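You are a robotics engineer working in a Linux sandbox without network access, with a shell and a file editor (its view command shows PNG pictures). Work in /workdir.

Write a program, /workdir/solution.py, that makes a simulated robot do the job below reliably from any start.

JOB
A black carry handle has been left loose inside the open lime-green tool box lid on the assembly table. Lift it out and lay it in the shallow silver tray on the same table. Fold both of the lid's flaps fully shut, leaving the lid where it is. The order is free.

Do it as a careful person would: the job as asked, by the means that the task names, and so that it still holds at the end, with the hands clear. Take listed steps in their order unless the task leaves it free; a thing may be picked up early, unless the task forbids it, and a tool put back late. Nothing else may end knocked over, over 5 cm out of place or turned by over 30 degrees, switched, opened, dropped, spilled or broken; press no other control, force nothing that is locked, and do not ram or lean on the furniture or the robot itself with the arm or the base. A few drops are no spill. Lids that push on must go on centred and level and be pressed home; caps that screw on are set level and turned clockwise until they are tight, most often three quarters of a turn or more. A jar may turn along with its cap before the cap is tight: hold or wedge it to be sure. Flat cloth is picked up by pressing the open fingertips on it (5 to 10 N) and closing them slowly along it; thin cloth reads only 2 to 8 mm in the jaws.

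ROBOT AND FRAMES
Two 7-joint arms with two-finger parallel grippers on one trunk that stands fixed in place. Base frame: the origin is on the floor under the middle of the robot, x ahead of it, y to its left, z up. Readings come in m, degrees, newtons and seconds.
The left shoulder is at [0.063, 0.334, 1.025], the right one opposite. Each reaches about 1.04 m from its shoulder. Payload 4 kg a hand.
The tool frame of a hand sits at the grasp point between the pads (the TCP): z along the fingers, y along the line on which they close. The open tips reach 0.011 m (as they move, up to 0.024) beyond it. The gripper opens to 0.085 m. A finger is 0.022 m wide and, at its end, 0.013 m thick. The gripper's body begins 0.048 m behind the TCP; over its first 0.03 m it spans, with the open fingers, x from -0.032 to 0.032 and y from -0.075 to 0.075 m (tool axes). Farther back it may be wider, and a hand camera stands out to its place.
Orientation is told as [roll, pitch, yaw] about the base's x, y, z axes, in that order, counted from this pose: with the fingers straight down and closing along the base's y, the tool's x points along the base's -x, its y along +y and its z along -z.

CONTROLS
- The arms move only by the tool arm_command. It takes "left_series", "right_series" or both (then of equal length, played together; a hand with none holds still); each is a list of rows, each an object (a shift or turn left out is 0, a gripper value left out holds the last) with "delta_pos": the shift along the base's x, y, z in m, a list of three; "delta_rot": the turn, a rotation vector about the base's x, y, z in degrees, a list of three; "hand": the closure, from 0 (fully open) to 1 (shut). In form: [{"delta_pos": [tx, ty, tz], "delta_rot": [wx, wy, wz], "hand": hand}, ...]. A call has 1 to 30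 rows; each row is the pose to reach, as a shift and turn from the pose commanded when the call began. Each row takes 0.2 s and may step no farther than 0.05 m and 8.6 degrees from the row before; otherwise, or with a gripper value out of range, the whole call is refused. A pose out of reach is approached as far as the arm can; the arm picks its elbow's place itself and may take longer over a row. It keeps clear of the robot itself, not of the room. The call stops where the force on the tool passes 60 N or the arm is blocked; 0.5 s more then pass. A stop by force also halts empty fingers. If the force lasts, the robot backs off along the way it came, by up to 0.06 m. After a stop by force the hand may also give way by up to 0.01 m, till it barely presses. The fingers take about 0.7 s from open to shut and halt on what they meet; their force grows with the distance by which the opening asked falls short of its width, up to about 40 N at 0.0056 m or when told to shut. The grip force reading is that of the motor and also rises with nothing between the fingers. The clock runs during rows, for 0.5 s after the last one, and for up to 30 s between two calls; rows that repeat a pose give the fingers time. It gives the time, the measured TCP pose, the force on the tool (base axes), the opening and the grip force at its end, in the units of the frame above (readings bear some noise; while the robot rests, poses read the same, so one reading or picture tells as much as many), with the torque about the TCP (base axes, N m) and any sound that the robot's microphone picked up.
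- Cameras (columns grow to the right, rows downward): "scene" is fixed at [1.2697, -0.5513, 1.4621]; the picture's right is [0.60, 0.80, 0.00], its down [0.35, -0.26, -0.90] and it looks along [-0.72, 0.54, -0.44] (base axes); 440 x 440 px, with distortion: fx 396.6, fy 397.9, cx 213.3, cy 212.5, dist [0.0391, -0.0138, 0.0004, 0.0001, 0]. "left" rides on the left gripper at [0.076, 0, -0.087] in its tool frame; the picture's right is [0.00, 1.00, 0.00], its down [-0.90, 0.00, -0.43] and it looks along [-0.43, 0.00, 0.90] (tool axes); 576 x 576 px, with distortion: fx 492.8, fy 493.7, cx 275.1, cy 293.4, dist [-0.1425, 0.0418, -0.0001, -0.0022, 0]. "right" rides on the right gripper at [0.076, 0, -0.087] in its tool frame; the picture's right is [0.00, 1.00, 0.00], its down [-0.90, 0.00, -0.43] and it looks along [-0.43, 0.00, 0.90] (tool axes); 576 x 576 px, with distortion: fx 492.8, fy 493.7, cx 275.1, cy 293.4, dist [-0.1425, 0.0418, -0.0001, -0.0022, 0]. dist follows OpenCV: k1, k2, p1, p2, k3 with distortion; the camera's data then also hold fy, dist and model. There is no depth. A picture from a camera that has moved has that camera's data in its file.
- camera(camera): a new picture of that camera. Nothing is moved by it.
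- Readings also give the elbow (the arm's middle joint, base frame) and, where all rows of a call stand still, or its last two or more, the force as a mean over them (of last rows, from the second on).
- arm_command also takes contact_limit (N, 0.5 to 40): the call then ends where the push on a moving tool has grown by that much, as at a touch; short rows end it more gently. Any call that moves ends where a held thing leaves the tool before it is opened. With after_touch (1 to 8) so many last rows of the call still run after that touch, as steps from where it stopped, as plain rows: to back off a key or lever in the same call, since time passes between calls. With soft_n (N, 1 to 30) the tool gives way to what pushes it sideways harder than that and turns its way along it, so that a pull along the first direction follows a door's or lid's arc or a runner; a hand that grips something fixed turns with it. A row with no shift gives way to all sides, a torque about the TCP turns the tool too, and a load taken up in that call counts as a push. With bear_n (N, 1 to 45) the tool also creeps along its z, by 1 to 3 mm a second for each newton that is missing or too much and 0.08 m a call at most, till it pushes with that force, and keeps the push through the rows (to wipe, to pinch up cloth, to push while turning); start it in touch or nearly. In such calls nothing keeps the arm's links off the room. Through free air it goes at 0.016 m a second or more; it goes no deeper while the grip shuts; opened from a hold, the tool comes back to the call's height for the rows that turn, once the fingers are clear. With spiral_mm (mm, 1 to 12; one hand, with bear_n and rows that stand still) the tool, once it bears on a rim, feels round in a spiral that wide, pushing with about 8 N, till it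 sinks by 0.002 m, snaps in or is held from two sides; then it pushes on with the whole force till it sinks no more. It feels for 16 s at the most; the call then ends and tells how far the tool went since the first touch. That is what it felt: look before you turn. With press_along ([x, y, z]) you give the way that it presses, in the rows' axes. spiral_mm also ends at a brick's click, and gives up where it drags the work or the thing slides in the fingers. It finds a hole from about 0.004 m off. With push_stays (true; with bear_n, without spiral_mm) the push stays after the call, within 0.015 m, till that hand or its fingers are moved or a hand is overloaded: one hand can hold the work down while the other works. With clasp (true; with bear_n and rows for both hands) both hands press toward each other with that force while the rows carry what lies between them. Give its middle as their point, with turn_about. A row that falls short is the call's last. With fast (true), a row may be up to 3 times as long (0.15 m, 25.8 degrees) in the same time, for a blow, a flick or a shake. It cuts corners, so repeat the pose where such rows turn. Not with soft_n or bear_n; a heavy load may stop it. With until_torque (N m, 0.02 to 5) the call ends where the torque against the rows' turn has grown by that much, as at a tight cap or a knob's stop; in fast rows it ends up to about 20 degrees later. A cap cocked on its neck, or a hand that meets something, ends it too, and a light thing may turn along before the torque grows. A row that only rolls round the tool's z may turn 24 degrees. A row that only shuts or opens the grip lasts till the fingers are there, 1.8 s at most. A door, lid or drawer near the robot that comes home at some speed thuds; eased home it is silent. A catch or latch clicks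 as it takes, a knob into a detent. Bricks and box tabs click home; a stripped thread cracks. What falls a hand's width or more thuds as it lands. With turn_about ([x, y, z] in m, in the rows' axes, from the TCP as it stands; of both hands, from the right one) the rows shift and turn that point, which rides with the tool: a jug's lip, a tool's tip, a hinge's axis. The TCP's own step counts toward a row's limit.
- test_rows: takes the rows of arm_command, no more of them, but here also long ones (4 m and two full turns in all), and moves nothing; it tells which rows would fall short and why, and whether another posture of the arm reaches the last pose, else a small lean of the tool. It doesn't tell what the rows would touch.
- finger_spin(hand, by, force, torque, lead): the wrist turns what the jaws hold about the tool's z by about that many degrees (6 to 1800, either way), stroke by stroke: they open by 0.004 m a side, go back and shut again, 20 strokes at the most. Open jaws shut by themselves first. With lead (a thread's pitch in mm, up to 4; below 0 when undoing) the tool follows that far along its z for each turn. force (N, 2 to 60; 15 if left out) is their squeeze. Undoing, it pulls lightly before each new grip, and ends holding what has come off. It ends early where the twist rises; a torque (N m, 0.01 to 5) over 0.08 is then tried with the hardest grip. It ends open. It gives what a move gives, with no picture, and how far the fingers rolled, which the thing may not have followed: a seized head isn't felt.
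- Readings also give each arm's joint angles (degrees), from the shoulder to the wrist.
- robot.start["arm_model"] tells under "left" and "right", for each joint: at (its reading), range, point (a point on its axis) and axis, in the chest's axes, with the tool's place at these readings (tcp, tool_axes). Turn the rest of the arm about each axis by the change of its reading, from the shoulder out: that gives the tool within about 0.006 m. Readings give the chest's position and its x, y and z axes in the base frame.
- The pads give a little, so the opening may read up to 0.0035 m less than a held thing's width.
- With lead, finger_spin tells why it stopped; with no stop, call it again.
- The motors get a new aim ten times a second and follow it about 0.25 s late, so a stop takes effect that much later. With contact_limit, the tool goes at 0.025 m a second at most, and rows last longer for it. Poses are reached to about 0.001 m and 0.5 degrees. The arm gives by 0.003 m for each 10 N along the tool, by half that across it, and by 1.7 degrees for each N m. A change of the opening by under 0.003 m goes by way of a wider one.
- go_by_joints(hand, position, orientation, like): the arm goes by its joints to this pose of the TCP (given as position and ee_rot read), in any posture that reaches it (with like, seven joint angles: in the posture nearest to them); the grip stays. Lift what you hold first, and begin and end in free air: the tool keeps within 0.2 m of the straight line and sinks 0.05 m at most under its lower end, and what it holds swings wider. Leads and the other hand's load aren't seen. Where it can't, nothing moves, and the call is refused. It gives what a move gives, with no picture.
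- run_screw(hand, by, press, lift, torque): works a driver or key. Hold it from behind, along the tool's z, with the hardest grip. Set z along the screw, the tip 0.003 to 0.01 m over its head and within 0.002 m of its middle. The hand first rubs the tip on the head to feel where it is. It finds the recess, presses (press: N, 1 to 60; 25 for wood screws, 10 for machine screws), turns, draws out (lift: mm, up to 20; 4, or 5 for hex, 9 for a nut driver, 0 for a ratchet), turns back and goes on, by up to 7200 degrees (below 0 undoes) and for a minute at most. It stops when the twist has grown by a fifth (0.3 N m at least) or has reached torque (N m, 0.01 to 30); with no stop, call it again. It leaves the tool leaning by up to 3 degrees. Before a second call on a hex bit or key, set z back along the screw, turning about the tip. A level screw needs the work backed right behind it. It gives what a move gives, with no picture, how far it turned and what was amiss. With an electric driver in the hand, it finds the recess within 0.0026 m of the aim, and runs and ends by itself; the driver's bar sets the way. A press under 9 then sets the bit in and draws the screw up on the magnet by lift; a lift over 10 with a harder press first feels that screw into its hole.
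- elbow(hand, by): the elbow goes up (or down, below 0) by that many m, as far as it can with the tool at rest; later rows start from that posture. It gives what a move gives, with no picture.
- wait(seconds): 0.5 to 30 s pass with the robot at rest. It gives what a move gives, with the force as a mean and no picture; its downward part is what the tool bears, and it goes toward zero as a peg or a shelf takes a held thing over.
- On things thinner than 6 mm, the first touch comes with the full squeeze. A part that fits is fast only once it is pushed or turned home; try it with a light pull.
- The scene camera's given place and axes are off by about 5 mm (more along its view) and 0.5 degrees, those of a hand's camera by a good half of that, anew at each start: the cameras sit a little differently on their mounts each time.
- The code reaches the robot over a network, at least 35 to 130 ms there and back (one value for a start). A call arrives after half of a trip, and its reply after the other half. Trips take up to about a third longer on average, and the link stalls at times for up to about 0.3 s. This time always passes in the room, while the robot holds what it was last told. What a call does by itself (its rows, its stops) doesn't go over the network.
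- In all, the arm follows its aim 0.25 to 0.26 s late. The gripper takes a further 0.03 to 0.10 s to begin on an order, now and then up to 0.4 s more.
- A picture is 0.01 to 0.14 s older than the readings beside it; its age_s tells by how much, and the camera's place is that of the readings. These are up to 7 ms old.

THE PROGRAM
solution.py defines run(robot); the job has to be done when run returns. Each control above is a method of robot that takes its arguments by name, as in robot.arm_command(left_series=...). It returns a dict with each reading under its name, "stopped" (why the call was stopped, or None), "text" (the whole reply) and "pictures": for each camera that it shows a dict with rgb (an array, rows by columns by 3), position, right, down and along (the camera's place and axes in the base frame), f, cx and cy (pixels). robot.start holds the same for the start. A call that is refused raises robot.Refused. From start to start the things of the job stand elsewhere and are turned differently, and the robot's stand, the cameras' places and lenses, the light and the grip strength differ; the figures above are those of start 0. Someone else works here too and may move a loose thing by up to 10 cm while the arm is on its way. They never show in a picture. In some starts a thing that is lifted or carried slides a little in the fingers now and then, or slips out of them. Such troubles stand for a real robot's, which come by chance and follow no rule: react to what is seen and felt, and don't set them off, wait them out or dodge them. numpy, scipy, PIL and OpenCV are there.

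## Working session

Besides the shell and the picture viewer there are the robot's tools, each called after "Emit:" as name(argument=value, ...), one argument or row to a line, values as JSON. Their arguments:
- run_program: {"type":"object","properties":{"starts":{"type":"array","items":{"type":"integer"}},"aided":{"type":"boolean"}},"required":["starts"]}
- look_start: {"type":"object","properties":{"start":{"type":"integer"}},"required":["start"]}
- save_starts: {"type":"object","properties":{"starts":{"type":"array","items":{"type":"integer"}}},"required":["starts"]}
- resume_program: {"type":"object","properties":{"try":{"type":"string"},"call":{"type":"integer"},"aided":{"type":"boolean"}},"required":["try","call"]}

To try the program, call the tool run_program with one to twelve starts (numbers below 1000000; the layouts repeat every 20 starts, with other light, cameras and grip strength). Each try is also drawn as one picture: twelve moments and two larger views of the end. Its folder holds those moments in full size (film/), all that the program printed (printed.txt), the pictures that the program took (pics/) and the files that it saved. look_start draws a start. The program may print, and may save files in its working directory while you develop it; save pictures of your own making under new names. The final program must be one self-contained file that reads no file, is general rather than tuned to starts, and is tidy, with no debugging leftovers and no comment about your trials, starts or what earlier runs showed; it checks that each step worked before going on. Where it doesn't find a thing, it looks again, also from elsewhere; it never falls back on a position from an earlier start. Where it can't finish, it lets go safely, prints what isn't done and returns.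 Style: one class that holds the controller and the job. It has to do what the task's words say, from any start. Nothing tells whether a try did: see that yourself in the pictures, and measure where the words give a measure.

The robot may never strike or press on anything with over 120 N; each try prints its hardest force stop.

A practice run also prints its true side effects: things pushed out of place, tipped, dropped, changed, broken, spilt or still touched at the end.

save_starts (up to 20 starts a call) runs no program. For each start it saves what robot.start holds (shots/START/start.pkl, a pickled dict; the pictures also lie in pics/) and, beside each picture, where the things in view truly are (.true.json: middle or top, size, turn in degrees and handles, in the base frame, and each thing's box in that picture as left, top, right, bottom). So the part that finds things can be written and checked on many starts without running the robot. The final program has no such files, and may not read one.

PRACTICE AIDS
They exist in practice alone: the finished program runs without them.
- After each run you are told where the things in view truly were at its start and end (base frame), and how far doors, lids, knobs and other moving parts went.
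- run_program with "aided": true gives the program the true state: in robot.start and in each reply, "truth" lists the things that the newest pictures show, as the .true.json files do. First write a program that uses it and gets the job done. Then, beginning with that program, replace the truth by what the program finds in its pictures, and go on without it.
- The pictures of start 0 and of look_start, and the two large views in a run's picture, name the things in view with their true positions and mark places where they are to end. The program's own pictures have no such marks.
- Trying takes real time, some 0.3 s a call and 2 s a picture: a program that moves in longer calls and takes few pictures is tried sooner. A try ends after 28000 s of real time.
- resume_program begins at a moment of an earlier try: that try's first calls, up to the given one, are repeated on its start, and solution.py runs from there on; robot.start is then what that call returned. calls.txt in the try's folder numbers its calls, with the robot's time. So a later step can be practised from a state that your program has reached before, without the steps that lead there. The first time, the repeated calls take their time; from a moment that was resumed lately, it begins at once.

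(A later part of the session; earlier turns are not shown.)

View /workdir/v/all_right.png

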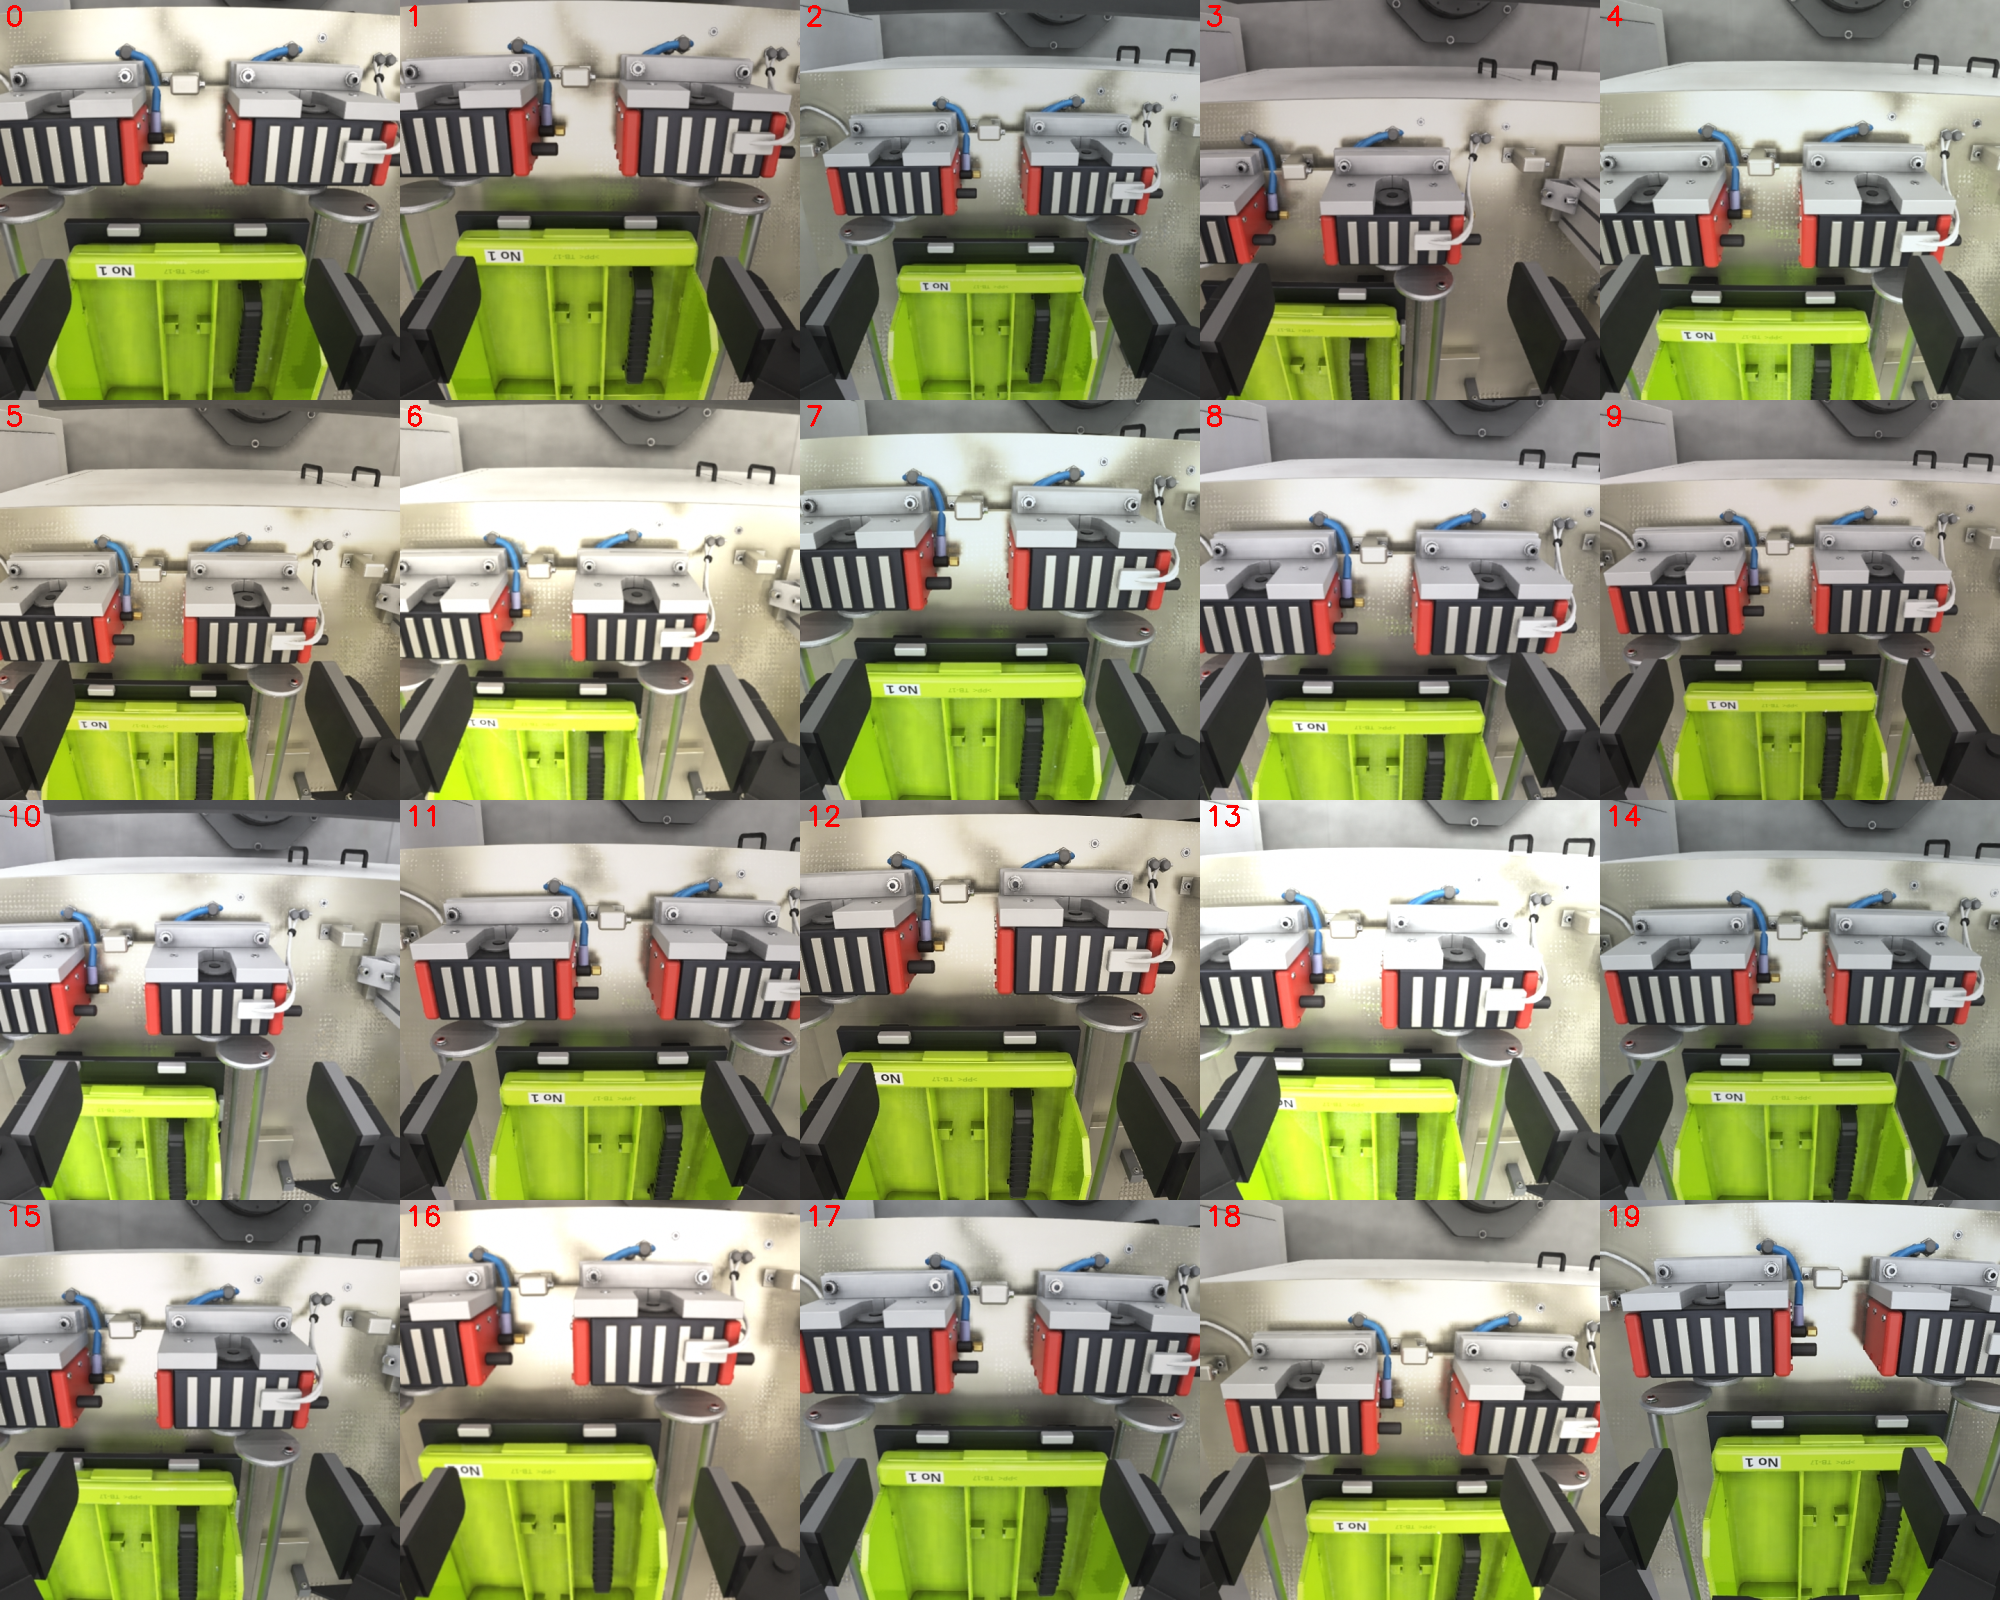

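```bash
cd /workdir; cat > truth.py <<'E'
import json,pickle
def truth(s):
    T={}
    for c in ('scene','right','left'):
        for t in json.load(open(f'shots/{s}/pics/000_{c}.true.json'))['things']: T[t['name']]=t
    return T
E
python3 -c "
from truth import *
for s in range(20):
    T=truth(s)
    g=lambda n,*k:[T[n].get(x) for x in k] if n in T else None
    d=pickle.load(open(f'shots/{s}/start.pkl','rb'))
    print(s,'H',g('carry handle','centre','yaw','tilt'),'T',g('weighing tray','top','yaw'),'L',g('tool box lid number one','centre','yaw'),g('left flap of lid number one','now','pivot'),g('right flap of lid number one','now','pivot'))
    print('     ',d['left_position'],d['right_position'],d['left_joint angles'],d['right_joint angles'], d['pictures']['left']['f'],d['pictures']['left']['rgb'].shape[0], [(k,T[k].get('centre')) for k in T if k not in ('carry handle','weighing tray','tool box lid number one') and 'flap' not in k and 'rod' not in k])
"
```

```text
0 H [[0.64, -0.205, 0.97], -90.0, 0] T [[0.624, 0.587, 0.854], -27.0] L [[0.702, -0.279, 0.967], -90.0] [91.0, [0.702, -0.156, 0.986]] [88.0, [0.702, -0.404, 0.986]]
      [0.3713, 0.0605, 1.194] [0.3665, -0.2769, 1.1942] [35.7, 14.8, -7.4, 62.2, 1.9, 103.1, 137.6] [107.4, -15.8, 75.3, 80.6, 15.8, 103.0, 150.9] 492.8 576 [('right press ram', [0.678, 0.214, 0.948])]
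1 H [[0.632, -0.205, 0.97], -90.0, 0] T [[0.474, 0.46, 0.854], 24.0] L [[0.694, -0.279, 0.967], -90.0] [91.0, [0.694, -0.156, 0.986]] [88.0, [0.694, -0.404, 0.986]]
      [0.3724, 0.054, 1.1952] [0.3765, -0.2639, 1.1951] [39.3, 15.4, -3.0, 61.0, 0.8, 103.6, 138.0] [-53.0, 14.4, -84.9, 75.6, 14.7, 102.7, 151.5] 492.8 576 [('right press ram', [0.678, 0.214, 0.948])]
2 H [[0.65, -0.155, 0.97], -90.0, 0] T [[0.417, 0.401, 0.854], -165.0] L None [91.0, [0.712, -0.106, 0.986]] [88.0, [0.712, -0.354, 0.986]]
      [0.3619, 0.1022, 1.1949] [0.2977, -0.2299, 1.2649] [36.9, 9.7, 0.1, 68.4, 0.0, 101.9, 143.2] [92.5, -10.4, 53.3, 70.7, 9.2, 115.2, 144.4] 492.8 576 [('right press ram', [0.678, 0.264, 0.948])]
3 H [[0.69, -0.255, 0.97], -90.0, 0] T None L None [91.0, [0.752, -0.206, 0.986]] [88.0, [0.752, -0.454, 0.986]]
      [0.4582, 0.0405, 1.1941] [0.3122, -0.2096, 1.2142] [34.2, 28.0, -3.9, 42.2, 1.9, 109.8, 143.0] [94.9, -10.0, 56.1, 80.2, 8.6, 105.3, 143.1] 492.8 576 [('right press ram', [0.728, 0.164, 0.948])]
4 H [[0.69, -0.155, 0.97], -90.0, 0] T None L None [91.0, [0.752, -0.106, 0.986]] [88.0, [0.752, -0.354, 0.986]]
      [0.3687, 0.0752, 1.1943] [0.3183, -0.2005, 1.1941] [35.4, 13.0, -5.6, 64.5, 1.3, 102.6, 139.5] [30.5, -2.8, 3.8, 82.1, 0.2, 100.7, 153.3] 492.8 576 []
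5 H [[0.69, -0.205, 0.97], -90.0, 0] T [[0.672, 0.452, 0.854], -159.0] L None [91.0, [0.752, -0.156, 0.986]] [88.0, [0.752, -0.404, 0.986]]
      [0.3708, 0.064, 1.1939] [0.2992, -0.2279, 1.2323] [36.2, 14.4, -6.1, 62.7, 1.6, 103.0, 138.2] [76.0, -9.3, 41.8, 78.3, 6.5, 108.5, 147.5] 492.8 576 []
6 H [[0.69, -0.205, 0.97], -90.0, 0] T None L None [91.0, [0.752, -0.156, 0.986]] [88.0, [0.752, -0.404, 0.986]]
      [0.3752, 0.029, 1.2402] [0.3079, -0.2161, 1.2287] [44.5, 20.9, 2.0, 44.3, -0.8, 114.8, 137.0] [94.6, -10.6, 55.1, 77.8, 9.2, 108.1, 142.9] 492.8 576 []
7 H [[0.64, -0.255, 0.97], -90.0, 0] T [[0.615, 0.489, 0.854], -116.0] L [[0.702, -0.329, 0.967], -90.0] [91.0, [0.702, -0.206, 0.986]] [88.0, [0.702, -0.454, 0.986]]
      [0.3693, 0.0718, 1.1939] [0.34, -0.31, 1.1939] [44.3, 13.1, 6.6, 64.3, -1.5, 102.7, 141.8] [-74.0, 21.6, -110.7, 81.6, 20.9, 105.3, 147.6] 492.8 576 [('right press ram', [0.678, 0.164, 0.948])]
8 H [[0.69, -0.255, 0.97], -90.0, 0] T [[0.562, 0.349, 0.854], 30.0] L None [91.0, [0.752, -0.206, 0.986]] [88.0, [0.752, -0.454, 0.986]]
      [0.4588, 0.0309, 1.1944] [0.3358, -0.3143, 1.1938] [35.4, 29.1, -3.1, 40.2, 1.6, 110.6, 142.4] [-74.8, 22.8, -112.8, 82.2, 21.8, 105.9, 146.6] 492.8 576 [('right press ram', [0.728, 0.164, 0.948])]
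9 H [[0.699, -0.255, 0.97], -90.0, 0] T None L None [91.0, [0.761, -0.206, 0.986]] [88.0, [0.761, -0.454, 0.986]]
      [0.3718, 0.0578, 1.1951] [0.3341, -0.3161, 1.2443] [44.3, 14.7, 5.1, 61.8, -1.3, 103.4, 140.3] [101.8, -21.6, 61.6, 73.9, 21.0, 115.2, 147.2] 492.8 576 [('right press ram', [0.728, 0.164, 0.948])]
10 H [[0.652, -0.255, 0.97], -90.0, 0] T [[0.745, 0.493, 0.854], -40.0] L None [91.0, [0.714, -0.206, 0.986]] [88.0, [0.714, -0.454, 0.986]]
      [0.3755, 0.02, 1.2497] [0.2949, -0.2333, 1.226] [44.1, 22.7, -0.4, 39.6, 0.2, 117.5, 135.6] [81.7, -11.8, 44.2, 80.4, 8.6, 107.9, 144.5] 492.8 576 []
11 H [[0.69, -0.155, 0.97], -90.0, 0] T [[0.735, 0.584, 0.854], 175.0] L [[0.752, -0.229, 0.967], -90.0] [91.0, [0.752, -0.106, 0.986]] [88.0, [0.752, -0.354, 0.986]]
      [0.3698, 0.0691, 1.2313] [0.3818, -0.2563, 1.1942] [38.7, 15.3, -2.0, 54.2, 0.6, 110.5, 139.6] [-48.7, 14.0, -80.5, 74.9, 14.1, 102.4, 151.5] 492.8 576 []
12 H [[0.64, -0.255, 0.97], -90.0, 0] T [[0.385, 0.428, 0.854], -18.0] L [[0.702, -0.329, 0.967], -90.0] [91.0, [0.702, -0.206, 0.986]] [88.0, [0.702, -0.454, 0.986]]
      [0.3726, 0.0527, 1.2281] [0.3579, -0.2882, 1.194] [39.4, 17.1, -3.4, 52.3, 1.0, 110.5, 137.8] [106.1, -19.9, 69.2, 82.0, 19.2, 104.5, 146.9] 492.8 576 [('right press ram', [0.678, 0.164, 0.948])]
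13 H [[0.69, -0.255, 0.97], -90.0, 0] T None L None [91.0, [0.752, -0.206, 0.986]] [88.0, [0.752, -0.454, 0.986]]
      [0.3712, 0.0598, 1.194] [0.3685, -0.2749, 1.194] [38.6, 14.7, -3.2, 62.2, 0.8, 103.2, 138.5] [-58.0, 19.4, -96.8, 77.2, 19.9, 104.3, 145.9] 492.8 576 [('right press ram', [0.728, 0.164, 0.948])]
14 H [[0.69, -0.205, 0.97], -90.0, 0] T [[0.615, 0.514, 0.854], -149.0] L None [91.0, [0.752, -0.156, 0.986]] [88.0, [0.752, -0.404, 0.986]]
      [0.3722, 0.0539, 1.194] [0.363, -0.2829, 1.2157] [44.0, 15.2, 4.1, 61.4, -1.1, 103.4, 139.7] [111.7, -20.0, 72.0, 76.6, 20.1, 108.7, 145.9] 492.8 576 []
15 H [[0.627, -0.205, 0.97], -90.0, 0] T [[0.649, 0.496, 0.854], -73.0] L [[0.691, -0.279, 0.967], -90.0] [91.1, [0.691, -0.156, 0.986]] [88.0, [0.691, -0.404, 0.986]]
      [0.3741, 0.0408, 1.2512] [0.3175, -0.2022, 1.195] [39.3, 20.5, -6.4, 42.9, 2.5, 116.7, 135.9] [29.0, -3.0, 2.6, 82.1, 0.1, 100.9, 153.6] 492.8 576 []
16 H [[0.64, -0.255, 0.97], -90.0, 0] T None L [[0.702, -0.329, 0.967], -90.0] [91.0, [0.702, -0.206, 0.986]] [88.0, [0.702, -0.454, 0.986]]
      [0.4584, 0.0379, 1.1939] [0.3702, -0.2731, 1.194] [32.8, 28.4, -7.7, 41.6, 3.9, 110.1, 141.7] [110.0, -16.0, 77.2, 80.1, 16.0, 103.0, 150.4] 492.8 576 [('right press ram', [0.678, 0.164, 0.948])]
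17 H [[0.64, -0.205, 0.97], -90.0, 0] T [[0.74, 0.417, 0.854], 0.0] L [[0.702, -0.279, 0.967], -90.0] [91.0, [0.702, -0.156, 0.986]] [88.0, [0.702, -0.404, 0.986]]
      [0.3702, 0.0659, 1.1939] [0.3585, -0.2879, 1.1941] [38.1, 13.9, -3.1, 63.2, 0.8, 102.9, 139.2] [-66.4, 17.0, -99.3, 78.9, 17.3, 103.4, 150.8] 492.8 576 [('right press ram', [0.678, 0.214, 0.948])]
18 H [[0.69, -0.205, 0.97], -90.0, 0] T [[0.771, 0.363, 0.854], 20.0] L None [91.0, [0.752, -0.156, 0.986]] [88.0, [0.752, -0.404, 0.986]]
      [0.3733, 0.048, 1.2385] [0.3382, -0.3114, 1.194] [43.0, 18.3, 2.2, 48.5, -0.7, 113.2, 138.8] [102.0, -25.2, 59.9, 84.6, 22.7, 107.3, 142.5] 492.8 576 []
19 H [[0.59, -0.205, 0.97], -90.0, 0] T [[0.593, 0.341, 0.854], -164.0] L [[0.652, -0.279, 0.967], -90.0] [91.0, [0.652, -0.156, 0.986]] [88.0, [0.652, -0.404, 0.986]]
      [0.37, 0.068, 1.1941] [0.3245, -0.3256, 1.1939] [40.3, 13.7, 0.4, 63.5, -0.1, 102.8, 140.1] [99.1, -27.7, 55.3, 86.2, 23.8, 108.8, 141.0] 492.8 576 [('right press ram', [0.628, 0.214, 0.948])]
```

```bash
cd /workdir; cat > base.py <<'E'
import pickle
import numpy as np, cv2
from scipy.spatial.transform import Rotation as Rot
R0=np.diag([-1.,1.,-1.])
def ori(r=0,p=0,y=0): return Rot.from_euler('xyz',[r,p,y],degrees=True).as_matrix()@R0
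def rot(axis,deg): return Rot.from_rotvec(np.radians(deg)*np.asarray(axis,float)/np.linalg.norm(axis)).as_matrix()
X,Y,Z=np.eye(3)
class B:
    def __init__(s,robot):
        s.r=robot; s.st=robot.start; s.n=0
    def pose(s,h): return np.array(s.st[h+'_position']), ori(*s.st[h+'_ee_rot'])
    def rows(s,h,p,R,hand=None,step=0.045,ang=8,n=None):
        p0,Ra=s.pose(h); d=np.asarray(p)-p0; w=Rot.from_matrix(R@Ra.T).as_rotvec(degrees=True)
        n=n or max(1,int(np.ceil(max(np.linalg.norm(d)/step,np.linalg.norm(w)/ang))))
        out=[]
        for i in range(1,n+1):
            r={'delta_pos':(d*i/n).tolist(),'delta_rot':(w*i/n).tolist()}
            if hand is not None: r['hand']=hand
            out.append(r)
        return out
    def move(s,h,p,R,hand=None,step=0.045,ang=8,**kw):
        while True:
            rows=s.rows(h,p,R,hand,step,ang)
            s.st=s.r.arm_command(**{h+'_series':rows[:30]},**kw)
            if len(rows)<=30 or s.st['stopped']: break
        q,Q=s.pose(h)
        print(h,'->',np.round(p,3),'err',np.round(q-p,4),round(np.degrees(Rot.from_matrix(Q@R.T).magnitude()),1),'stop',s.st['stopped'],'F',s.st[h+'_ft_force'],'w',s.st[h+'_grip_width'],'J',s.st[h+'_joint angles'])
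    def grip(s,h,v):
        s.st=s.r.arm_command(**{h+'_series':[{'hand':v}]})
        print(h,'grip',v,s.st[h+'_grip_width'],s.st[h+'_grip_force'],s.st[h+'_ft_force'])
    def shot(s,c,name=None):
        r=s.r.camera(camera=c); p=r['pictures'][c]; p['truth']=r.get('truth')
        pickle.dump(p,open(f'shot_{s.n:02d}_{name or c}.pkl','wb')); s.n+=1
        return p
E
cat > ex1.py <<'E'
def run(robot):
    b=B(robot)
    print(robot.start.keys())
    # flip both cameras to the far side
    b.move('left',[0.40,0.35,1.25],ori(0,-10,0))
    print(b.st.keys(), b.st['text'], list(b.st['pictures']))
    b.shot('left')
    b.move('right',[0.48,-0.28,1.25],ori(0,-10,0)); b.shot('right')
    for h,y,yaw in (('left',0.42,1),('right',-0.28,-1)):
        print(robot.test_rows(**{h+'_series':b.rows(h,[0.42,y,1.25],rot(Y,-10)@ori(0,0,90),n=1)})['text'])
        print(robot.test_rows(**{h+'_series':b.rows(h,[0.42,y,1.25],rot(Y,-10)@ori(0,0,-90),n=1)})['text'])
        b.move(h,[0.42,y,1.25],rot(Y,-10)@ori(0,0,90)); b.shot(h)
        b.move(h,[0.52,y,1.30],rot(Y,-25)@ori(0,0,179)); b.shot(h)
        b.move(h,[0.66,y,1.25],rot(Y,-35)@ori(0,0,179)); b.shot(h)
    b.shot('scene')
E
cat base.py ex1.py > solution.py
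```

```text
(no output)
```

Emit:
run_program(
  starts=[0],
  aided=true,
)

```text
start 0: the program ran to its end; ended at 18 s after 21 calls; force stops 0; side effects: none; picture: runs/003_start0/film.png
truly, at the start (base frame, m): carry handle middle [0.64, -0.205, 0.97], turned -90.0 degrees; weighing tray top [0.624, 0.587, 0.854], turned -27.0 degrees; left flap of lid number one middle [0.703, -0.155, 1.03], turned to 91.0 degrees (shut 0.0, open 98.0); right flap of lid number one middle [0.703, -0.403, 1.03], turned to 88.0 degrees (shut 0.0, open 98.0); left closing rod middle [0.548, -0.118, 0.981], turned to -0.0 degrees (shut 0.0, open 80.0); right closing rod middle [0.548, -0.443, 0.981], turned to -0.0 degrees (shut 0.0, open 80.0); tool box lid number one middle [0.702, -0.279, 0.967], turned -90.0 degrees; right press ram middle [0.678, 0.214, 0.948], slid to 0.0 (shut 0.0, open 0.05)
truly, at the end (base frame, m): carry handle middle [0.64, -0.205, 0.97], turned -90.0 degrees; weighing tray top [0.624, 0.587, 0.854], turned -27.0 degrees; left flap of lid number one middle [0.703, -0.155, 1.03], turned to 91.0 degrees (shut 0.0, open 98.0); right flap of lid number one middle [0.703, -0.403, 1.03], turned to 88.0 degrees (shut 0.0, open 98.0); left closing rod middle [0.548, -0.118, 0.981], turned to -0.0 degrees (shut 0.0, open 80.0); right closing rod middle [0.548, -0.443, 0.981], turned to -0.0 degrees (shut 0.0, open 80.0); right press ram middle [0.678, 0.214, 0.948], slid to 0.0 (shut 0.0, open 0.05); tool box lid number one middle [0.702, -0.279, 0.967], turned -90.0 degrees; left press ram middle [0.695, 0.68, 0.95], slid to 0.0 (shut 0.0, open 0.05); weighing tray middle [0.624, 0.587, 0.858], turned -27.0 degrees
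truly, parts that move: left flap of lid number one turns from 0 (shut) to 98 (open) degrees: 91 at the start, 91 to 91 on the way, 91 at the end; right flap of lid number one turns from 0 (shut) to 98 (open) degrees: 88 at the start, 88 to 88 on the way, 88 at the end; left closing rod turns from 0 (shut) to 80 (open) degrees: -0 at the start, -0 to -0 on the way, -0 at the end; right closing rod turns from 0 (shut) to 80 (open) degrees: -0 at the start, -0 to -0 on the way, -0 at the end; right press ram slides from 0 (shut) to 50 (open) mm: 0 at the start, 0 to 0 on the way, 0 at the end; left press ram slides from 0 (shut) to 50 (open) mm: 0 at the start, 0 to 0 on the way, 0 at the end
t_grip_width', 'left_grip_force', 'left_joint angles', 'left_elbow', 'right_position', 'right_ee_rot', 'right_ft_force', 'right_wrist_torque', 'right_grip_width', 'right_grip_force', 'right_joint angles', 'right_elbow', "left joints allow a turn about the tool's z of", 'chest position', 'chest axes', 'truth', 'pictures']) t: 4.6
left_position: [0.399, 0.3497, 1.2501]
left_ee_rot: [0.0, -9.8, -0.1]
left_ft_force: [-0.4, -1.6, 0.5]
left_wrist_torque: [0.02, 0.0, 0.01]
left_grip_width: 0.0849
left_grip_force: 0.0
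left_joint angles: [74.3, -7.9, 66.6, 72.1, 8.6, 101.1, 175.2]
left_elbow: [0.0536, 0.3818, 1.4433]
right_position: [0.3665, -0.2769, 1.1942]
right_ee_rot: [0.0, -0.1, 0.0]
right_ft_force: [0.0, 0.4, 0.2]
right_wrist_torque: [-0.01, 0.03, -0.01]
right_grip_width: 0.0853
right_grip_force: 0.1
right_joint angles: [107.4, -15.8, 75.3, 80.6, 15.8, 103.0, 150.9]
right_elbow: [0.1033, -0.4356, 1.432]
left joints allow a turn about the tool's z of: [30.0, -350.0]
chest position: [0.0001, 0.0, 1.0248]
chest axes: [[1.0, 0.0, 0.0], [0.0, 1.0, 0.0], [0.0, 0.0, 1.0]] []
right -> [ 0.48 -0.28  1.25] err [0.0006 0.0005 0.0003] 0.2 stop None F [0.2, 0.2, -0.6] w 0.0853 J [139.0, -22.3, 98.1, 58.8, 29.7, 107.1, 152.8]
every row is in reach
left hand would fall short: row 1 (row 1: joint 6, 7 at its end (1 is at the shoulder); short by 0.047 m and 57.0 degrees; another posture of the arm reaches the last pose)
left -> [0.42 0.42 1.25] err [0.0006 0.0003 0.    ] 0.3 stop None F [0.6, 0.1, 0.9] w 0.0849 J [52.3, 6.1, 80.8, 67.9, -10.8, 101.8, 114.6]
left -> [0.52 0.42 1.3 ] err [-0.0004 -0.0007 -0.0002] 0.1 stop None F [-0.1, -0.2, 1.0] w 0.0849 J [38.8, 21.8, 97.2, 57.4, -43.7, 103.6, 38.2]
left -> [0.66 0.42 1.25] err [0.0003 0.0019 0.0013] 0.5 stop None F [-1.4, 0.7, 0.4] w 0.0849 J [27.8, 32.1, 87.3, 58.7, -58.3, 87.9, 38.9]
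right hand would fall short: row 1 (row 1: joint 6, 7 at its end (1 is at the shoulder); short by 0.032 m and 48.0 degrees; another posture of the arm reaches the last pose)
every row is in reach
right -> [ 0.42 -0.28  1.25] err [ 0.0317  0.0002 -0.0014] 48.5 stop None F [0.4, -0.9, 0.1] w 0.0853 J [136.9, -34.5, 66.7, 64.5, 47.4, 117.1, 175.5]
right -> [ 0.52 -0.28  1.3 ] err [-0.0684  0.0003 -0.0512] 137.4 stop None F [0.4, -0.7, -0.5] w 0.0853 J [136.7, -34.4, 66.5, 64.8, 47.6, 116.9, 175.9]
right -> [ 0.66 -0.28  1.25] err [-0.2084  0.0012 -0.0021] 137.5 stop None F [0.4, 0.0, 0.6] w 0.0853 J [137.3, -35.1, 65.5, 65.0, 48.5, 117.5, 175.5]
```

```bash
cd /workdir; ls runs/003_start0 runs/003_start0/pics; head -3 runs/003_start0/printed.txt | cut -c1-600; cat > mont.py <<'E'
import sys,glob,pickle,cv2,numpy as np
def mont(files,out,cols=3,sz=576):
    ims=[]
    for f in files:
        im=pickle.load(open(f,'rb'))['rgb'][:,:,::-1] if f.endswith('pkl') else cv2.imread(f)
        im=cv2.resize(im,(sz,int(sz*im.shape[0]/im.shape[1])),interpolation=cv2.INTER_AREA).copy()
        cv2.putText(im,'/'.join(f.split('/')[1:])[-34:],(3,14),0,0.45,(0,0,255),1)
        ims.append(im)
    h=max(i.shape[0] for i in ims); ims=[np.pad(i,((0,h-i.shape[0]),(0,0),(0,0))) for i in ims]
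    while len(ims)%cols: ims.append(ims[0]*0)
    cv2.imwrite(out,np.vstack([np.hstack(ims[i:i+cols]) for i in range(0,len(ims),cols)]))
if __name__=='__main__':
    mont(sys.argv[4:],sys.argv[1],int(sys.argv[2]),int(sys.argv[3]))
E
python3 mont.py v/m.png 3 576 runs/003_start0/shot_0[0-4]*.pkl runs/003_start0/shot_08*.pkl
```

```text
runs/003_start0:
calls.txt
film
film.png
pics
printed.txt
shot_00_left.pkl
shot_01_right.pkl
shot_02_left.pkl
shot_03_left.pkl
shot_04_left.pkl
shot_05_right.pkl
shot_06_right.pkl
shot_07_right.pkl
shot_08_scene.pkl
solution.py

runs/003_start0/pics:
000_left.json
000_left.png
000_right.json
000_right.png
000_scene.json
000_scene.png
002_left.json
002_left.png
005_right.json
005_right.png
009_left.json
009_left.png
012_left.json
012_left.png
014_left.json
014_left.png
018_right.json
018_right.png
020_right.json
020_right.png
023_right.json
023_right.png
024_scene.json
024_scene.png
dict_keys(['stopped', 'text', 't', 'left_position', 'left_ee_rot', 'left_ft_force', 'left_wrist_torque', 'left_grip_width', 'left_grip_force', 'left_joint angles', 'left_elbow', 'right_position', 'right_ee_rot', 'right_ft_force', 'right_wrist_torque', 'right_grip_width', 'right_grip_force', 'right_joint angles', 'right_elbow', 'chest position', 'chest axes', 'truth', 'pictures', 'arm_model'])
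left -> [0.4  0.35 1.25] err [-0.001  -0.0003  0.0001] 0.2 stop None F [-0.4, -1.6, 0.5] w 0.0849 J [74.3, -7.9, 66.6, 72.1, 8.6, 101.1, 175.2]
dict_keys(['stopped', 'text', 't', 'left_position', 'left_ee_rot', 'left_ft_force', 'left_wrist_torque', 'left_grip_width', 'left_grip_force', 'left_joint angles', 'left_elbow', 'right_position', 'right_ee_rot', 'right_ft_force', 'right_wrist_torque', 'right_grip_width', 'right_grip_force', 'right_joint angles', 'right_elbow', "left joints allow a turn about the tool's z of", 'chest position', 'chest axes', 'truth', 'pictures']) t: 4.6
```

View /workdir/v/m.png

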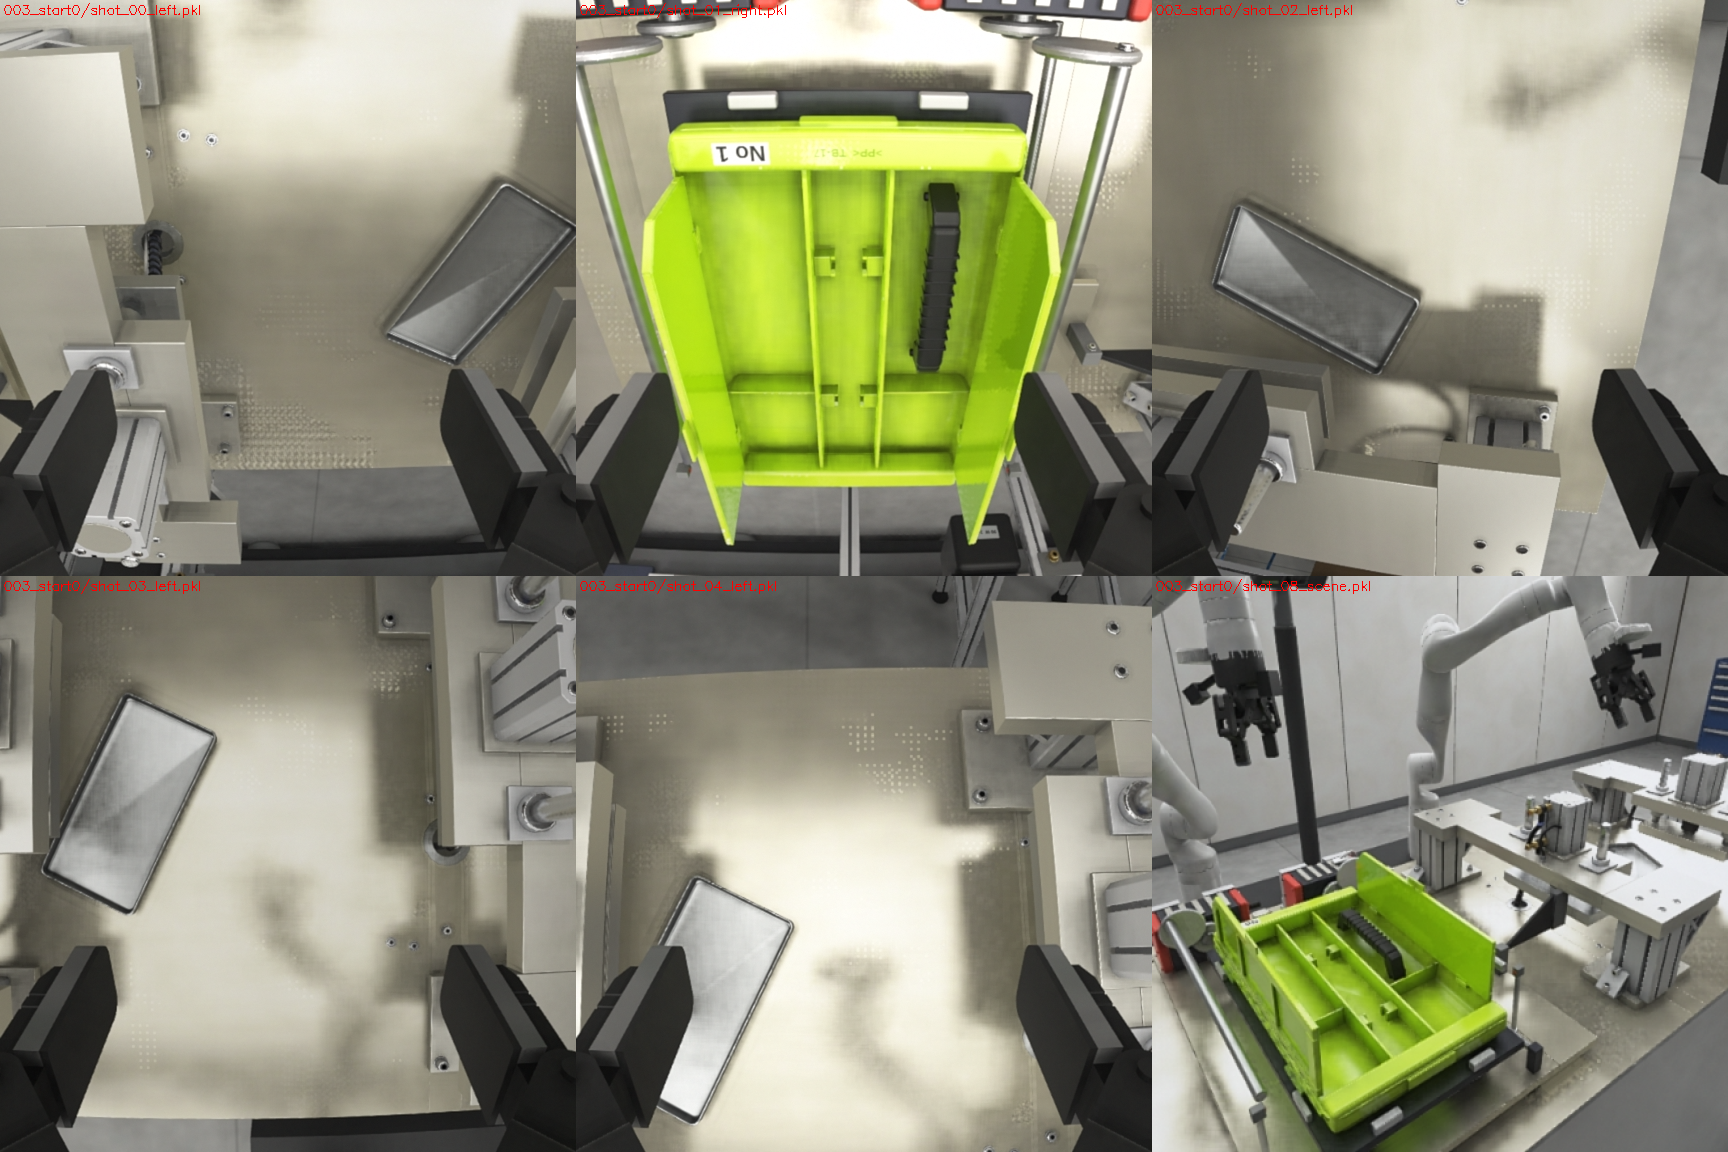

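```bash
cd /workdir; cat > ex2.py <<'E'
def run(robot):
    b=B(robot)
    b.move('left',[0.42,0.40,1.25],rot(Y,-10)@ori(0,0,60))
    b.move('left',[0.50,0.40,1.28],rot(Y,-25)@ori(0,0,179))
    b.move('right',[0.45,-0.28,1.22],rot(Y,-10)@ori(0,0,-60))
    b.move('right',[0.64,-0.32,1.16],rot(Y,-10)@rot(X,15)@ori(0,0,-270+180)); b.shot('right')
    b.move('right',[0.62,-0.28,1.24],rot(Y,-25)@ori(0,0,-179)); b.shot('right')
    b.move('right',[0.70,-0.28,1.24],rot(Y,-30)@ori(0,0,-179)); b.shot('right')
    b.move('right',[0.62,-0.12,1.24],rot(Y,-25)@ori(0,0,-179)); b.shot('right')
    b.move('right',[0.62,-0.44,1.24],rot(Y,-25)@ori(0,0,-179)); b.shot('right')
    b.move('right',[0.60,-0.21,1.12],rot(Y,-25)@ori(0,0,-179)); b.shot('right')
    b.move('right',[0.64,-0.36,1.14],rot(Y,-10)@rot(X,20)@ori(0,0,-270)); b.shot('right')
    b.move('right',[0.64,-0.30,1.06],rot(Y,0)@rot(X,25)@ori(0,0,-270)); b.shot('right')
    b.move('right',[0.64,-0.30,1.2],rot(Y,-15)@ori(0,0,-270))
    for x in (0.42,0.62):
      for y in (0.1,0.3,0.5,0.7):
        b.move('left',[x,y,1.28],rot(Y,-30)@ori(0,0,179)); b.shot('left')
E
cat base.py ex2.py > solution.py
```

```text
(no output)
```

Emit:
run_program(
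  starts=[0],
  aided=true,
)

```text
start 0: the program ran to its end; ended at 47 s after 36 calls; force stops 0; side effects: none; picture: runs/004_start0/film.png
truly, at the start (base frame, m): carry handle middle [0.64, -0.205, 0.97], turned -90.0 degrees; weighing tray top [0.624, 0.587, 0.854], turned -27.0 degrees; left flap of lid number one middle [0.703, -0.155, 1.03], turned to 91.0 degrees (shut 0.0, open 98.0); right flap of lid number one middle [0.703, -0.403, 1.03], turned to 88.0 degrees (shut 0.0, open 98.0); left closing rod middle [0.548, -0.118, 0.981], turned to -0.0 degrees (shut 0.0, open 80.0); right closing rod middle [0.548, -0.443, 0.981], turned to -0.0 degrees (shut 0.0, open 80.0); tool box lid number one middle [0.702, -0.279, 0.967], turned -90.0 degrees; right press ram middle [0.678, 0.214, 0.948], slid to 0.0 (shut 0.0, open 0.05)
truly, at the end (base frame, m): carry handle middle [0.64, -0.205, 0.97], turned -90.0 degrees; weighing tray top [0.624, 0.587, 0.854], turned -27.0 degrees; left flap of lid number one middle [0.703, -0.155, 1.03], turned to 91.0 degrees (shut 0.0, open 98.0); right flap of lid number one middle [0.703, -0.403, 1.03], turned to 88.0 degrees (shut 0.0, open 98.0); tool box lid number one middle [0.702, -0.279, 0.967], turned -90.0 degrees; right closing rod middle [0.548, -0.443, 0.981], turned to -0.0 degrees (shut 0.0, open 80.0); left closing rod middle [0.548, -0.118, 0.981], turned to -0.0 degrees (shut 0.0, open 80.0); left press ram middle [0.695, 0.68, 0.95], slid to 0.0 (shut 0.0, open 0.05); weighing tray middle [0.624, 0.587, 0.858], turned -27.0 degrees
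truly, parts that move: left flap of lid number one turns from 0 (shut) to 98 (open) degrees: 91 at the start, 91 to 91 on the way, 91 at the end; right flap of lid number one turns from 0 (shut) to 98 (open) degrees: 88 at the start, 88 to 88 on the way, 88 at the end; left closing rod turns from 0 (shut) to 80 (open) degrees: -0 at the start, -0 to -0 on the way, -0 at the end; right closing rod turns from 0 (shut) to 80 (open) degrees: -0 at the start, -0 to -0 on the way, -0 at the end; right press ram slides from 0 (shut) to 50 (open) mm: 0 at the start, 0 to 0 on the way, 0 at the end; left press ram slides from 0 (shut) to 50 (open) mm: 0 at the start, 0 to 0 on the way, 0 at the end
102.7]
right -> [ 0.64 -0.32  1.16] err [-0.0008  0.0008 -0.0015] 0.1 stop None F [0.4, 0.3, -0.2] w 0.0853 J [149.1, -39.5, 120.7, 45.6, 21.9, 95.4, 79.4]
right -> [ 0.62 -0.28  1.24] err [ 0.0002 -0.0013  0.0012] 0.6 stop None F [0.6, 0.2, 0.1] w 0.0853 J [159.7, -21.4, 136.8, 54.4, 22.2, 85.0, -14.4]
right -> [ 0.7  -0.28  1.24] err [-0.0003  0.0013  0.0005] 0.7 stop None F [1.1, 0.1, 0.5] w 0.0853 J [166.5, -30.6, 138.6, 42.5, 28.7, 83.4, -12.8]
right -> [ 0.62 -0.12  1.24] err [ 0.0052 -0.0108  0.0006] 0.7 stop None F [-0.6, 0.0, -0.5] w 0.0853 J [175.3, -38.8, 96.3, 44.7, 65.8, 102.1, -41.3]
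right -> [ 0.62 -0.44  1.24] err [ 0.0007  0.0006 -0.0005] 0.4 stop None F [-0.4, 0.6, 0.4] w 0.0853 J [129.9, -41.5, 79.6, 53.2, 59.2, 98.8, -15.7]
right -> [ 0.6  -0.21  1.12] err [-0.0011 -0.0003 -0.0008] 0.6 stop None F [0.0, -1.2, 0.7] w 0.0853 J [147.9, -40.2, 87.3, 81.3, 61.1, 84.2, -53.1]
right -> [ 0.64 -0.36  1.14] err [ 0.0009 -0.0004  0.0009] 0.5 stop None F [-0.2, 0.5, -0.9] w 0.0853 J [139.3, -48.5, 99.4, 47.1, 34.0, 97.2, -103.2]
right -> [ 0.64 -0.3   1.06] err [ 0.0002 -0.0001 -0.0002] 0.5 stop None F [0.2, -0.3, -0.3] w 0.0853 J [144.7, -55.5, 102.2, 51.5, 32.1, 94.7, -109.7]
right -> [ 0.64 -0.3   1.2 ] err [ 0.0013 -0.0008  0.001 ] 0.2 stop None F [0.9, 1.1, -0.4] w 0.0853 J [158.0, -38.7, 109.4, 41.9, 46.9, 102.3, -110.9]
left -> [0.42 0.1  1.28] err [-0.0001  0.0008 -0.0008] 0.4 stop None F [0.5, 0.8, 0.5] w 0.0849 J [34.5, 2.1, -14.3, 68.9, 22.7, 88.7, -44.2]
left -> [0.42 0.3  1.28] err [0.0001 0.0011 0.0012] 0.2 stop None F [-0.3, -0.1, 0.5] w 0.0849 J [26.0, -12.7, 12.1, 81.4, 9.4, 81.5, -11.4]
left -> [0.42 0.5  1.28] err [ 0.     -0.0011  0.0003] 0.3 stop None F [0.6, -0.4, 0.6] w 0.0849 J [24.6, -9.9, 50.8, 76.2, -6.1, 83.2, 28.0]
left -> [0.42 0.7  1.28] err [-0.0001 -0.0007 -0.0002] 0.4 stop None F [0.0, 0.3, 0.1] w 0.0849 J [-28.4, 24.3, 65.9, 49.8, -56.0, 108.7, 68.7]
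left -> [0.62 0.1  1.28] err [ 0.0006 -0.0015 -0.0004] 0.5 stop None F [-0.5, 0.1, 0.2] w 0.0849 J [47.6, 29.3, 48.4, 36.4, -16.6, 91.7, -13.5]
left -> [0.62 0.3  1.28] err [-0.0007  0.0008 -0.0008] 0.6 stop None F [-0.1, -1.0, 0.1] w 0.0849 J [31.7, 18.2, 48.2, 53.3, -19.8, 84.2, 9.4]
left -> [0.62 0.5  1.28] err [0.0009 0.0016 0.0012] 0.3 stop None F [0.8, -0.6, -0.1] w 0.0849 J [-0.5, 24.2, 48.3, 44.5, -37.6, 92.2, 33.4]
left -> [0.62 0.7  1.28] err [-0.0019 -0.0405 -0.0015] 0.4 stop None F [-0.4, -0.7, 0.6] w 0.0849 J [-38.5, 43.6, 37.2, 2.1, -56.2, 109.4, 30.0]
```

```bash
cd /workdir; python3 mont.py v/m.png 3 576 runs/004_start0/shot_0[0,1,2,5,6,7]*.pkl; python3 mont.py v/m2.png 4 430 runs/004_start0/shot_0[89]*.pkl runs/004_start0/shot_1*.pkl
```

```text
(no output)
```

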